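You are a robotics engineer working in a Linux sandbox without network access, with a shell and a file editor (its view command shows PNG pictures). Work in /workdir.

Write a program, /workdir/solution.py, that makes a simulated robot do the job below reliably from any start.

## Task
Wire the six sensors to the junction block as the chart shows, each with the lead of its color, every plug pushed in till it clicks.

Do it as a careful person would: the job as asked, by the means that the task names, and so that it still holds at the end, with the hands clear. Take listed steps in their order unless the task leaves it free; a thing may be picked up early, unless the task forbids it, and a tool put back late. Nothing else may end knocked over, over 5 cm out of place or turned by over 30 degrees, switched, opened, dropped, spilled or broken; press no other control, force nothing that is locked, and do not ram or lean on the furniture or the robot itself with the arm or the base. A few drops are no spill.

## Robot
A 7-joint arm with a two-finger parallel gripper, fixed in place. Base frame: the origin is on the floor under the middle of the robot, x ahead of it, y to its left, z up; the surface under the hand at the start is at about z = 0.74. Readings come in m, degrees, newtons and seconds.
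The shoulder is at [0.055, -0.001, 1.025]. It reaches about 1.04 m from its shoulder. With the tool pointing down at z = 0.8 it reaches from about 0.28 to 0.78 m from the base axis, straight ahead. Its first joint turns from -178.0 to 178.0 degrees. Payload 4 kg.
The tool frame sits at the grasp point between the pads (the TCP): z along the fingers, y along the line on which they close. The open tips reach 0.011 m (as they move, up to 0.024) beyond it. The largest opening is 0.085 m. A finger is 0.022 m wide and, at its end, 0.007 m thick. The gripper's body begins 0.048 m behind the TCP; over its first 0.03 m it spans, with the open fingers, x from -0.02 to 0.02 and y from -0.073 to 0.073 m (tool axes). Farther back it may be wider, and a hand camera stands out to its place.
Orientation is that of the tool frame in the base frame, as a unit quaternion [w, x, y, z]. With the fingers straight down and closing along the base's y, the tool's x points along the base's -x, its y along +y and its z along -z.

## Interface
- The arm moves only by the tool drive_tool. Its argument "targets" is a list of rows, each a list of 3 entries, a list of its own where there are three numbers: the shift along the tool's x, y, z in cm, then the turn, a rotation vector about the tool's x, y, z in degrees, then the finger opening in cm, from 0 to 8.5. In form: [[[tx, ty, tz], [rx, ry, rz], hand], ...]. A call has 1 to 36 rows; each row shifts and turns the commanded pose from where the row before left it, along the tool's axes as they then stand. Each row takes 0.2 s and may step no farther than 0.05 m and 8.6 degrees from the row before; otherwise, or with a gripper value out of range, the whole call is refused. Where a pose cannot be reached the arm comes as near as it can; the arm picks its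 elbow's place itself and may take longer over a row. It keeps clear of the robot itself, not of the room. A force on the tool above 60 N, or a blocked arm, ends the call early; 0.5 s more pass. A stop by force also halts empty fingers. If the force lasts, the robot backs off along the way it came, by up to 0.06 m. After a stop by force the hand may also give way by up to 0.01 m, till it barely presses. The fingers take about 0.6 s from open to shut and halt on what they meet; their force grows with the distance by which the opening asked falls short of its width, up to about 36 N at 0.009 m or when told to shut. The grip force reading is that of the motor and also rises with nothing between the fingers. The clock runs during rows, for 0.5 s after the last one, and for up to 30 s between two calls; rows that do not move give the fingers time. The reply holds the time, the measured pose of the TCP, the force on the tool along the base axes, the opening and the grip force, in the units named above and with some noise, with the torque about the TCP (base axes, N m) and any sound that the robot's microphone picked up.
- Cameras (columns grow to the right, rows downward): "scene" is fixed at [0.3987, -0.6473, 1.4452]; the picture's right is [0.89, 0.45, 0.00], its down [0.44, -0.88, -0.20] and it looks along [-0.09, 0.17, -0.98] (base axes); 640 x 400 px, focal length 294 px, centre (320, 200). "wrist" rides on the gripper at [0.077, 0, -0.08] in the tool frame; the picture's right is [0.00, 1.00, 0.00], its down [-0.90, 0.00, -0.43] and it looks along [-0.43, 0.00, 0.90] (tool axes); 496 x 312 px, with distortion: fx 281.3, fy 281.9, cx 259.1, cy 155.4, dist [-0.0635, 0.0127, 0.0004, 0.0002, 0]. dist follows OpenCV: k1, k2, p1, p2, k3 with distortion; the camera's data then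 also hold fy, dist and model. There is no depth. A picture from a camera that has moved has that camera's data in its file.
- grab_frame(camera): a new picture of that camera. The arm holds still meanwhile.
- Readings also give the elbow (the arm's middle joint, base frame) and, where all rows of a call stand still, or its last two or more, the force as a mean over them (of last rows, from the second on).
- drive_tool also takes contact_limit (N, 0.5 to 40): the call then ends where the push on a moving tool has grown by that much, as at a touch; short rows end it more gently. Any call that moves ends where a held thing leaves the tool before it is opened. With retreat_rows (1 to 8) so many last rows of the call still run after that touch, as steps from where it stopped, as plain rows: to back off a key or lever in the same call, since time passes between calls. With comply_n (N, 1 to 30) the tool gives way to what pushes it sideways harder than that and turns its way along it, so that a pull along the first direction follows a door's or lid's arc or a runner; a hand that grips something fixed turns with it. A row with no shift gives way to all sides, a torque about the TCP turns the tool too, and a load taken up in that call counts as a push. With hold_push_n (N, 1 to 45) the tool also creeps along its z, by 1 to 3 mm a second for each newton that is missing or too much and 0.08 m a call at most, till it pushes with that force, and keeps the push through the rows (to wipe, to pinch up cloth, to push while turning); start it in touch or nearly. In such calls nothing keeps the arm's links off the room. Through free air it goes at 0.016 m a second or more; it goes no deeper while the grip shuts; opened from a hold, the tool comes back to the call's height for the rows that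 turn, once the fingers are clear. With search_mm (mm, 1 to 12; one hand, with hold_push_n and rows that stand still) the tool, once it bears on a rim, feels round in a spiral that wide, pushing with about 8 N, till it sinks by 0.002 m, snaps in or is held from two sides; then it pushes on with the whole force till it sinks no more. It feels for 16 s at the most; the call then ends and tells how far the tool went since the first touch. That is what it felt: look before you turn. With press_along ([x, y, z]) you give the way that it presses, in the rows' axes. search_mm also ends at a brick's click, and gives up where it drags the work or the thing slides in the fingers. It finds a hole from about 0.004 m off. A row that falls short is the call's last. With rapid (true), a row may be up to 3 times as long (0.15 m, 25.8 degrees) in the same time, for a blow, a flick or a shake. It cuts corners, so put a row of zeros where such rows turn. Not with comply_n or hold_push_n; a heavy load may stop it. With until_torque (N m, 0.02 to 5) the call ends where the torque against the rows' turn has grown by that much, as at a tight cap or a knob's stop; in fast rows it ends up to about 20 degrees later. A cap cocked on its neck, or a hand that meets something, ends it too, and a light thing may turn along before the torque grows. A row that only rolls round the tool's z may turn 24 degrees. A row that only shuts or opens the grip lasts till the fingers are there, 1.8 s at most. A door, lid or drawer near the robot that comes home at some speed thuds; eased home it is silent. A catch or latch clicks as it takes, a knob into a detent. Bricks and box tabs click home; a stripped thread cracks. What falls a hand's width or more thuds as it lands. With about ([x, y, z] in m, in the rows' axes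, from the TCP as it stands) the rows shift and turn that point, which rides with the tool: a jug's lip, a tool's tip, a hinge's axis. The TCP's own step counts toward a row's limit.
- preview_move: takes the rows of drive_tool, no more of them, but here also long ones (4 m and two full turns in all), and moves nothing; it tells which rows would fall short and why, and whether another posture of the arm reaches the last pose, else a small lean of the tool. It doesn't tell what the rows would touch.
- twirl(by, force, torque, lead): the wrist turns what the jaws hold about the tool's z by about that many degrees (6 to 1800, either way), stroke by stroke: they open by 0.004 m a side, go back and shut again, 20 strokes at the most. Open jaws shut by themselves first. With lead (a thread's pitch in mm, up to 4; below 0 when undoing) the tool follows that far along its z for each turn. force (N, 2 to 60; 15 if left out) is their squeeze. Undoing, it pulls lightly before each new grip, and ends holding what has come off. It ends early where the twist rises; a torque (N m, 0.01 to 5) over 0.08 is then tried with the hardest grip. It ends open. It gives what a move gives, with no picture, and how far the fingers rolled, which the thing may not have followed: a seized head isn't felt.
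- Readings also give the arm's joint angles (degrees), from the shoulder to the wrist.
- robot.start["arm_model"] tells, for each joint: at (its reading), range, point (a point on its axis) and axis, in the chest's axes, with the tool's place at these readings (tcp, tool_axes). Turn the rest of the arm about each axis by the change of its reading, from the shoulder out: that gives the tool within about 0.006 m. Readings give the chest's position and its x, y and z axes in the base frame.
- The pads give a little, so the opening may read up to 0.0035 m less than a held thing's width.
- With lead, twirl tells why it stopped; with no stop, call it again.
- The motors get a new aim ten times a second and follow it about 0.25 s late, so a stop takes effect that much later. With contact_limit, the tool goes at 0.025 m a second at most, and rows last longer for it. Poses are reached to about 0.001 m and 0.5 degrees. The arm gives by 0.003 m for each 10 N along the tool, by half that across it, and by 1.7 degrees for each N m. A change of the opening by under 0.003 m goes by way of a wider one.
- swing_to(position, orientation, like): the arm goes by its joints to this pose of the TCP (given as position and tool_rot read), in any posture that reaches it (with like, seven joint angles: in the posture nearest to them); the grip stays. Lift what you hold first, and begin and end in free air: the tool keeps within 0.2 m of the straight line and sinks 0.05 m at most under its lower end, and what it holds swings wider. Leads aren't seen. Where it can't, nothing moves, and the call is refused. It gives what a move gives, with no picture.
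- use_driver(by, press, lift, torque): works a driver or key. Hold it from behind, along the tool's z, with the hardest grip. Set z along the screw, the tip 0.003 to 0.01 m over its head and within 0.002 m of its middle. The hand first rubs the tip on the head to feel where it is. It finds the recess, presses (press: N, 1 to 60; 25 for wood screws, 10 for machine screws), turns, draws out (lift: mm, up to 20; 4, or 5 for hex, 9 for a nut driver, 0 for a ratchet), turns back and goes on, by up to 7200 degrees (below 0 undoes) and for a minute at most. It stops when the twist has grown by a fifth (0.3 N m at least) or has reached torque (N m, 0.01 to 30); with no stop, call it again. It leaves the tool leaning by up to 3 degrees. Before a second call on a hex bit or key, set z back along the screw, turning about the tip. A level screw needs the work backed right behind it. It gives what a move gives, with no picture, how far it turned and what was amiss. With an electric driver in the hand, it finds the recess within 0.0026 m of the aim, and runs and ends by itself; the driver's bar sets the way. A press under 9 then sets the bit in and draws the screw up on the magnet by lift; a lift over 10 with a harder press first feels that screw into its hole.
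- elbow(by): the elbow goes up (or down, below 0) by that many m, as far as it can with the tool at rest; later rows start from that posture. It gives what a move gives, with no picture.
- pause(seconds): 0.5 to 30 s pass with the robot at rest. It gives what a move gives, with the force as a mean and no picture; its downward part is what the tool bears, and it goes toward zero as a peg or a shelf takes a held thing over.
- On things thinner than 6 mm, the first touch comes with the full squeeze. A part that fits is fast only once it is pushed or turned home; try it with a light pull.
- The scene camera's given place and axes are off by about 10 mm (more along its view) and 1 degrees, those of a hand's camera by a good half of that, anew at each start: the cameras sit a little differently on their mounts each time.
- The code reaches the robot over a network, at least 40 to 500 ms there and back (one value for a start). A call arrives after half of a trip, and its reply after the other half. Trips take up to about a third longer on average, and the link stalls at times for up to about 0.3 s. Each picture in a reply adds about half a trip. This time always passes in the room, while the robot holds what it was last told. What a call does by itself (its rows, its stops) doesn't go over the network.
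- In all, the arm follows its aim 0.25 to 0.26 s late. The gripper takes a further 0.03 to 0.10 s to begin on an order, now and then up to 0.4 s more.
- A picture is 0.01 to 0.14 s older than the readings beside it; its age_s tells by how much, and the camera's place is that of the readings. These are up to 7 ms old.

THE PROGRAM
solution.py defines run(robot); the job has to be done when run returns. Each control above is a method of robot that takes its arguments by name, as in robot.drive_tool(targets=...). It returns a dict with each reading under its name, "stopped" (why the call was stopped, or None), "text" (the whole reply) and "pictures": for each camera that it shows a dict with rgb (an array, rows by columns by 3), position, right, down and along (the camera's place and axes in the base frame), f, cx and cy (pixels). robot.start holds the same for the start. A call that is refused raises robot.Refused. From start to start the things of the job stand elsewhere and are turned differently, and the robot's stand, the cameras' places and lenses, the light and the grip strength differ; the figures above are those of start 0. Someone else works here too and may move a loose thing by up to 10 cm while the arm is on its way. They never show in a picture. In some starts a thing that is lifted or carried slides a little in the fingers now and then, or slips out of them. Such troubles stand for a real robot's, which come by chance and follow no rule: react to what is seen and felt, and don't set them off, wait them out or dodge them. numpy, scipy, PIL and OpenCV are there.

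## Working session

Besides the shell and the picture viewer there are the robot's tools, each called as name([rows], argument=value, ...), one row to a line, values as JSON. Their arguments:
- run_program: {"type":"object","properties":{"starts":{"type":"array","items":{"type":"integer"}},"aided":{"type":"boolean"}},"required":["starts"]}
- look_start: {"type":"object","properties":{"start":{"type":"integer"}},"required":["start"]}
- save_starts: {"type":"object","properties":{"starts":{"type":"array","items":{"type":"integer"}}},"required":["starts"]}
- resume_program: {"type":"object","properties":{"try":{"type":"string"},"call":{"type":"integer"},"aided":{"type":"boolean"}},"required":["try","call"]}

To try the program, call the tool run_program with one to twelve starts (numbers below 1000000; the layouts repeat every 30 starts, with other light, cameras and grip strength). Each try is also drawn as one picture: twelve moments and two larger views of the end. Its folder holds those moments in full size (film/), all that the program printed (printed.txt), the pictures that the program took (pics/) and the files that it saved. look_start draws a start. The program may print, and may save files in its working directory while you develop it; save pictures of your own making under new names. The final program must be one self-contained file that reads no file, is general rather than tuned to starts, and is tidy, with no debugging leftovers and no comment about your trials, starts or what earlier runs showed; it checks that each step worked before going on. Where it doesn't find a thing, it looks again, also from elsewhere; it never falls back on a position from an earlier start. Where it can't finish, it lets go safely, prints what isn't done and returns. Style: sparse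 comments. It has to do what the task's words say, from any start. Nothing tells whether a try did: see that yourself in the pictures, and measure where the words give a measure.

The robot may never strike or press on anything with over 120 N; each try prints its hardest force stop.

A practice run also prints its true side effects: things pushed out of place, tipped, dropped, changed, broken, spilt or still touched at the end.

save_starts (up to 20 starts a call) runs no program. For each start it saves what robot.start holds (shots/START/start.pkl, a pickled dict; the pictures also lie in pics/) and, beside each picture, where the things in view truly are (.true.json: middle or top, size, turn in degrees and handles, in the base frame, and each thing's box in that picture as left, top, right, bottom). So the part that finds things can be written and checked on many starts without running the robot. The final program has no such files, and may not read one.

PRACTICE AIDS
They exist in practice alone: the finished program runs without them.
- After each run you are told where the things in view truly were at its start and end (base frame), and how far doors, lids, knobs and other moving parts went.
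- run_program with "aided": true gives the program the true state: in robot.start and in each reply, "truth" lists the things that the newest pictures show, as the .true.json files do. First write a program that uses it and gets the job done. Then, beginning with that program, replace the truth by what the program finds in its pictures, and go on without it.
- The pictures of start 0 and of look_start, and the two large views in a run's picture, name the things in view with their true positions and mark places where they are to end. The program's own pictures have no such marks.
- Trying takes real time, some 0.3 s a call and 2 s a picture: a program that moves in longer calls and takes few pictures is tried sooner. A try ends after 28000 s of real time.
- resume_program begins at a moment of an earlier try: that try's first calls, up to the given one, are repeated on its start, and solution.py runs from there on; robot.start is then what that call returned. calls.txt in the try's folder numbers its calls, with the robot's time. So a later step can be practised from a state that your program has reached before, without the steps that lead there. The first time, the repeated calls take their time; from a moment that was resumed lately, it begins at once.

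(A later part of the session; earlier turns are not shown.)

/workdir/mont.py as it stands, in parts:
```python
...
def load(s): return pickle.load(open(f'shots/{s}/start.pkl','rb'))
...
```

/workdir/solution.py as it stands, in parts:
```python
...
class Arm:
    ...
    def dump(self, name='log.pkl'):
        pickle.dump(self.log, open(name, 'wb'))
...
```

View /workdir/tmp/a.png

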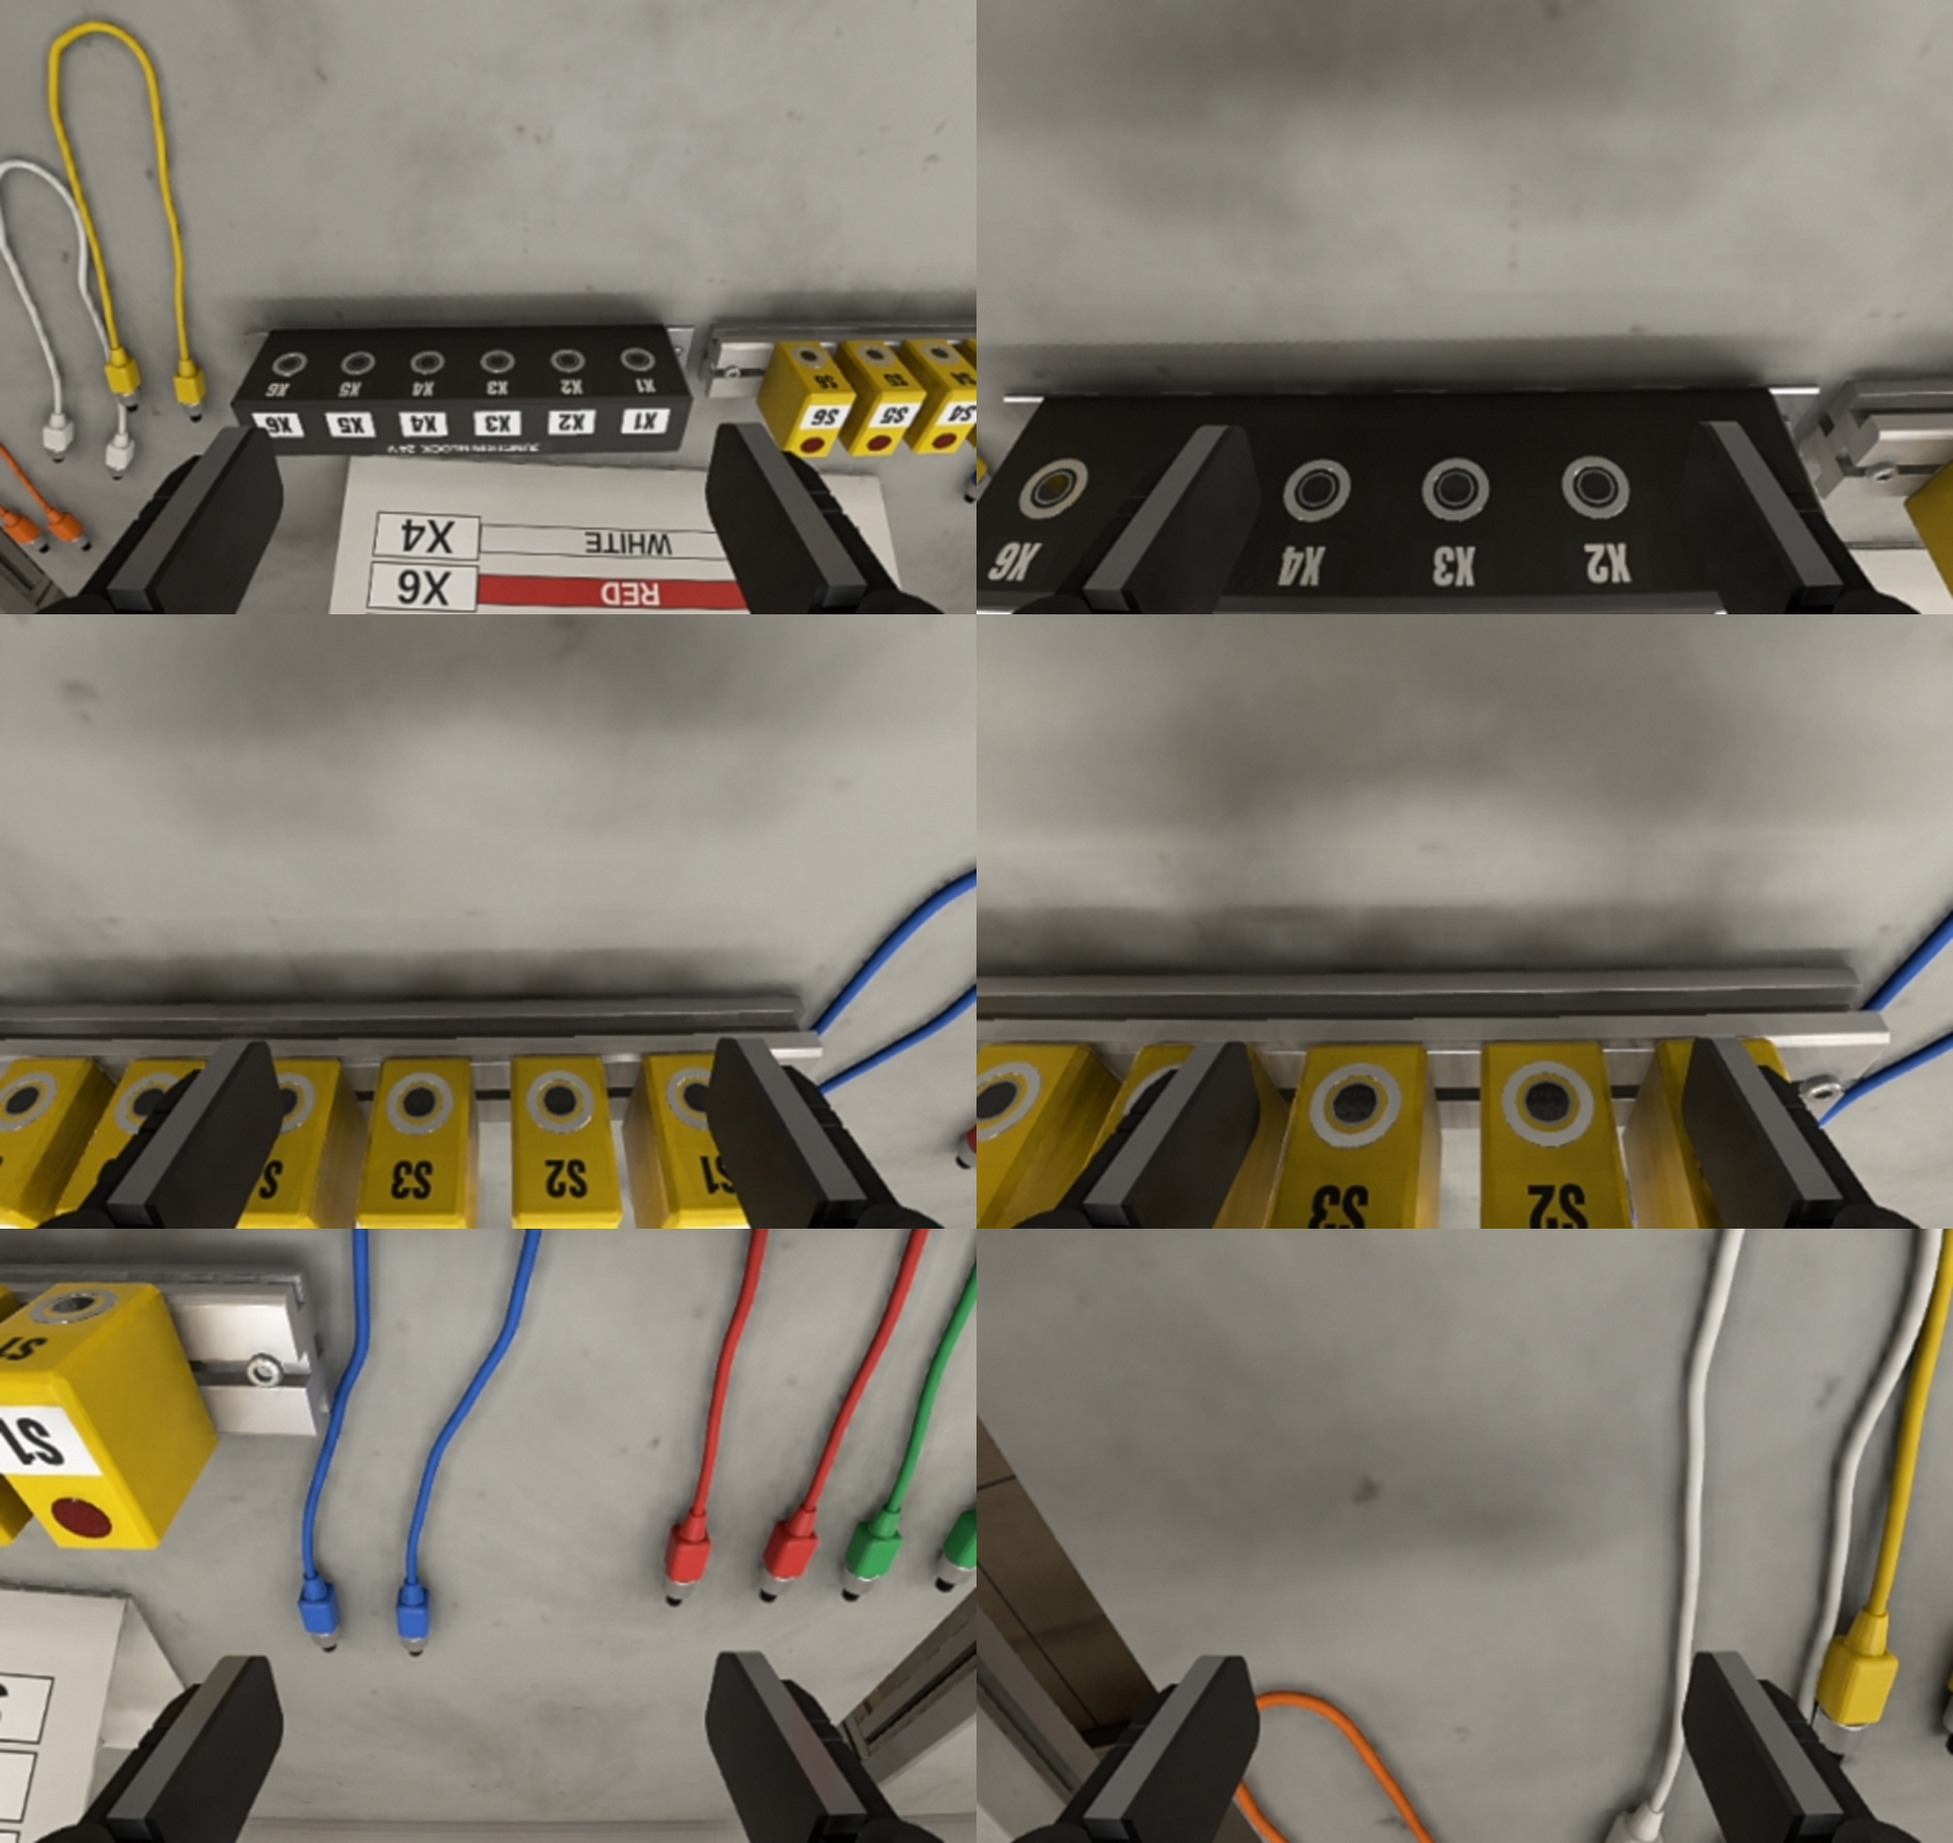

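View /workdir/runs/004_start0/film.png

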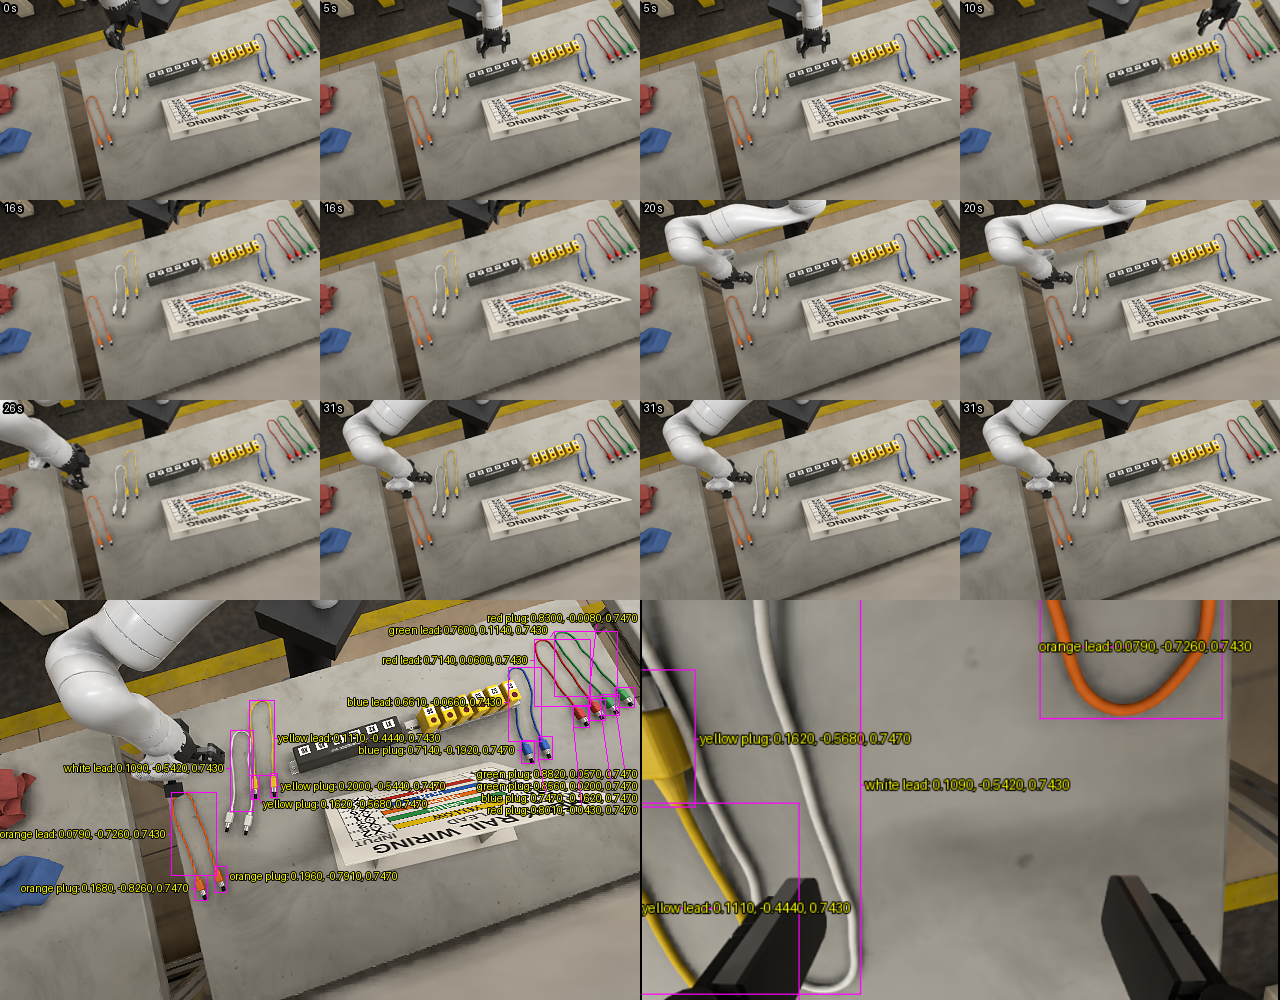

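```bash
cd /workdir; python3 - <<'E'
import pickle,numpy as np,cv2
out=[]
for s in (3,10,11,16,18,20,25,26):
    d=pickle.load(open(f'shots/{s}/start.pkl','rb')); p=d['pictures']['scene']
    def pr(P):
        q=np.array(P)-p['position']; return np.array([p['cx']+p['f']*q@p['right']/(q@p['along']),p['cy']+p['f']*q@p['down']/(q@p['along'])])
    c=pr(np.array(d['position'])+[0,0,.1])
    im=cv2.warpAffine(p['rgb'],np.array([[2.2,0,200-2.2*c[0]],[0,2.2,200-2.2*c[1]]]),(400,400),flags=cv2.INTER_CUBIC)
    im=(255*(im/255.)**0.6).astype(np.uint8)
    for P,col in ((d['position'],(255,0,0)),(d['pictures']['wrist']['position'],(0,255,0))):
        u=(pr(P)-c)*2.2+200; cv2.circle(im,tuple(int(x) for x in u),3,col,-1)
    out.append(im)
cv2.imwrite('tmp/a.png',np.vstack([np.hstack(out[:4]),np.hstack(out[4:])])[...,::-1])
E
```

```text
(no output)
```

View /workdir/tmp/a.png

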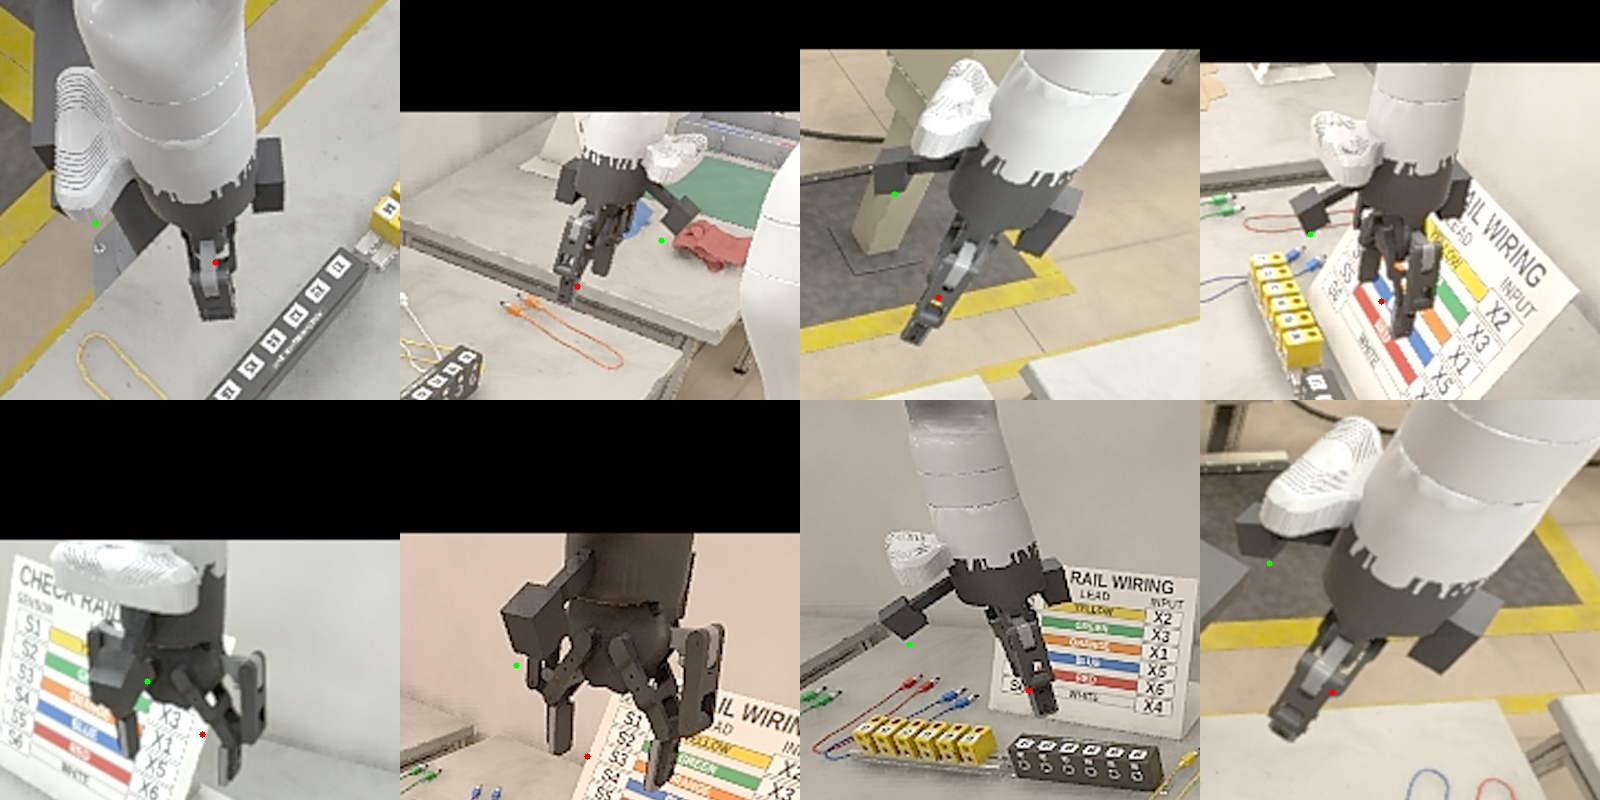

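```bash
cd /workdir; cat > dev/p1_base.py <<'E'
"""Wires six sensors to a junction block as the chart behind them shows."""
import cv2
import numpy as np
from scipy import ndimage
from scipy.optimize import least_squares, linear_sum_assignment
from scipy.spatial.transform import Rotation

UP = np.array([0.0, 0.0, 1.0])
rad = np.radians


class Trouble(Exception):
    """A step that did not work."""


# ---------------------------------------------------------------- geometry

def unit(v):
    v = np.asarray(v, float)
    return v / np.linalg.norm(v)


def heading(yaw):
    return np.array([np.cos(yaw), np.sin(yaw), 0.0])


def bearing(v):
    return float(np.arctan2(v[1], v[0]))


def wrap(angle):
    return (angle + np.pi) % (2 * np.pi) - np.pi


def turn(rotvec):
    return cv2.Rodrigues(np.asarray(rotvec, float))[0]


def rotvec(matrix):
    return Rotation.from_matrix(matrix).as_rotvec()


def tool_axes(yaw, tilt=0.0):
    """Fingers down and leaning by tilt toward yaw, the camera on that side."""
    z = np.sin(tilt) * heading(yaw) - np.cos(tilt) * UP
    x = np.cos(tilt) * heading(yaw) + np.sin(tilt) * UP
    return np.column_stack([x, np.cross(z, x), z])


# --------------------------------------------------------------------- arm

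class Kinematics:
    def __init__(self, start):
        model = start["arm_model"]
        chest = np.array(start["chest position"])
        frame = np.array(start["chest axes"]).T
        self.at = rad(model["at"])
        self.low, self.high = rad(model["range"]).T
        self.points = np.array(model["point"]) @ frame.T + chest
        self.axes = np.array([unit(frame @ a) for a in model["axis"]])
        self.tcp = frame @ model["tcp"] + chest
        self.tool = Rotation.from_matrix(frame @ np.array(model["tool_axes"]).T).as_matrix()

    def forward(self, q):
        R, t = np.eye(3), np.zeros(3)
        points, axes = [], []
        for point, axis, angle in zip(self.points, self.axes, q - self.at):
            points.append(R @ point + t)
            axes.append(R @ axis)
            R = R @ turn(axis * angle)
            t = points[-1] - R @ point
        p = R @ self.tcp + t
        axes = np.array(axes)
        return p, R @ self.tool, np.hstack([np.cross(axes, p - np.array(points)), axes]).T

    def solve(self, p, R, margin=rad(4)):
        """Joint angles with the elbow up that reach the pose, or None."""
        side = bearing(p - 0.3 * R[:, 2])
        q = np.array([side, 0.7, 0.0, 1.5, 0.0, 0.6, wrap(bearing(R[:, 1]) + np.pi / 2 - side)])
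        low, high = self.low + margin, self.high - margin
        low[3] = max(low[3], rad(18))
        weights = np.array([1.0, 1.0, 0.3, 1.0, 0.5, 1.0, 1.0])
        for _ in range(60):
            at, axes, J = self.forward(q)
            error = np.concatenate([p - at, 0.3 * rotvec(R @ axes.T)])
            if np.linalg.norm(error) < 5e-4:
                return q
            J[3:] *= 0.3
            free = weights.copy()
            for _ in range(2):
                step = free * (J.T @ np.linalg.solve((J * free) @ J.T + 1e-4 * np.eye(6), error))
                free[((q <= low) & (step < 0)) | ((q >= high) & (step > 0))] = 0
            q = np.clip(q + step * min(1.0, 0.4 / max(np.abs(step).max(), 1e-9)), low, high)
        return None


class Arm:
    """Drives the tool to poses in the base frame."""

    def __init__(self, robot):
        self.robot = robot
        self.kinematics = Kinematics(robot.start)
        self.read(robot.start)
        self.aim, self.aim_axes = self.position, self.axes
        self.opening = min(0.085, self.reply["width"])

    def read(self, reply):
        self.reply = reply
        self.position = np.array(reply["position"], float)
        w, x, y, z = reply["tool_rot"]
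        self.axes = Rotation.from_quat([x, y, z, w]).as_matrix()
        self.joints = rad(reply["joint angles"])
        self.force = np.array(reply.get("mean force", reply["contact_force"]), float)
        self.width = reply["width"]
        return reply

    def rows(self, poses, step, swivel):
        rows, p0, R0 = [], self.aim, self.aim_axes
        for p, R in poses:
            spin = rotvec(R0.T @ R)
            n = int(max(np.linalg.norm(p - p0) / step, np.degrees(np.linalg.norm(spin)) / swivel)) + 1
            for i in range(n):
                shift = (R0 @ turn(spin * i / n)).T @ (p - p0) / n
                rows.append([(100 * shift).tolist(), np.degrees(spin / n).tolist(), 100 * self.opening])
            p0, R0 = p, R
        return rows

    def follow(self, poses, step=0.04, swivel=8.0, rest=0, **options):
        """Runs through the poses; tells whether it got to the last one."""
        rows = self.rows(poses, step, swivel) + [[[0, 0, 0], [0, 0, 0], 100 * self.opening]] * rest
        for i in range(0, len(rows), 36):
            reply = self.read(self.robot.drive_tool(targets=rows[i:i + 36], **options))
            if reply["stopped"] or "out of reach" in reply["text"]:
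                self.aim, self.aim_axes = self.position, self.axes
                return False
        self.aim, self.aim_axes = poses[-1]
        return True

    def move(self, p=None, R=None, **options):
        return self.follow([(self.aim if p is None else p, self.aim_axes if R is None else R)], **options)

    def swing(self, p, R):
        q = self.kinematics.solve(p, R)
        if q is None:
            return False
        x, y, z, w = Rotation.from_matrix(R).as_quat().tolist()
        try:
            self.read(self.robot.swing_to(position=p.tolist(), orientation=[w, x, y, z], like=np.degrees(q).tolist()))
        except self.robot.Refused:
            return False
        self.aim, self.aim_axes = p, R
        return True
E
cat > dev/e2.py <<'E'
import pickle
def run(robot):
    a = Arm(robot)
    log=[]
    a.move(np.array([a.aim[0],a.aim[1],1.2]))
    for az in (-40,0,40):
        p=0.58*heading(rad(az))+1.24*UP
        ok=a.swing(p,tool_axes(rad(az),rad(25)))
        print(ok,a.reply['text'].replace('\n',' | '))
        r=robot.grab_frame(camera='wrist'); log.append((a.reply,r))
    pickle.dump(log,open('log.pkl','wb'))
E
cat dev/p1_base.py dev/e2.py > solution.py; python3 - <<'E'
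import pickle,time,sys
sys.path.insert(0,'dev')
from p1_base import *
d=pickle.load(open('shots/0/start.pkl','rb'))
K=Kinematics(d)
print(K.forward(rad([-59.0, 0.8, 1.1, 124.4, -3.6, 45.1, -163.0]))[0], [0.2304, -0.266, 0.9596])
print(K.forward(rad([38.2, 84.1, 107.9, 83.9, -87.6, 88.2, -175.4]))[0], [0.6819, -0.0434, 0.8647])
t=time.time()
for r in (0.3,0.35,0.4,0.45,0.5,0.6,0.7,0.75,0.8,0.85,0.9,0.95):
    s=''
    for tilt in (0,10,20,30,40,50):
        q=K.solve(np.array([r,0,0.765]),tool_axes(0,rad(tilt)))
        s+='   ---------   ' if q is None else ' %4.0f,%4.0f,%4.0f'%tuple(np.degrees(q[[1,3,5]]))
    print(r,s)
print(time.time()-t)
print(np.degrees(K.solve(np.array([.5,0,0.765]),tool_axes(0.5,0))))
E
```

```text
[ 0.23025577 -0.26599026  0.95958638] [0.2304, -0.266, 0.9596]
[ 0.68156866 -0.04361137  0.86458212] [0.6819, -0.0434, 0.8647]
0.3    ---------      ---------      ---------      ---------      ---------      ---------   
0.35    32, 136,  12   ---------      ---------      ---------      ---------      ---------   
0.4    34, 127,  19   33, 136,   1   ---------      ---------      ---------      ---------   
0.45    37, 117,  25   35, 127,   8   35, 137, -13   ---------      ---------      ---------   
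0.5    41, 108,  32   38, 118,  14   37, 128,  -5   40, 137, -27   ---------      ---------   
0.6    49,  86,  44   45,  98,  27   43, 109,   8   43, 119, -12   47, 127, -33   53, 133, -56
0.7    61,  59,  60   55,  75,  41   51,  88,  22   49,  99,   2   50, 108, -18   54, 115, -39
0.75    69,  40,  71   61,  60,  49   56,  76,  29   53,  88,   9   53,  97, -11   56, 105, -31
0.8    ---------      68,  42,  60   61,  61,  37   58,  75,  17   57,  86,  -3   59,  94, -23
0.85    ---------      ---------      69,  43,  48   64,  61,  25   62,  74,   5   62,  83, -15
0.9    ---------      ---------      ---------      71,  43,  36   67,  59,  14   67,  70,  -6
0.95    ---------      ---------      ---------      ---------      75,  40,  25   72,  54,   3
0.35896778106689453
[-2.02679693e-01  4.09565416e+01 -8.72039608e-02  1.07550965e+02
  1.04527296e-01  3.14966308e+01  2.87088838e+01]
```

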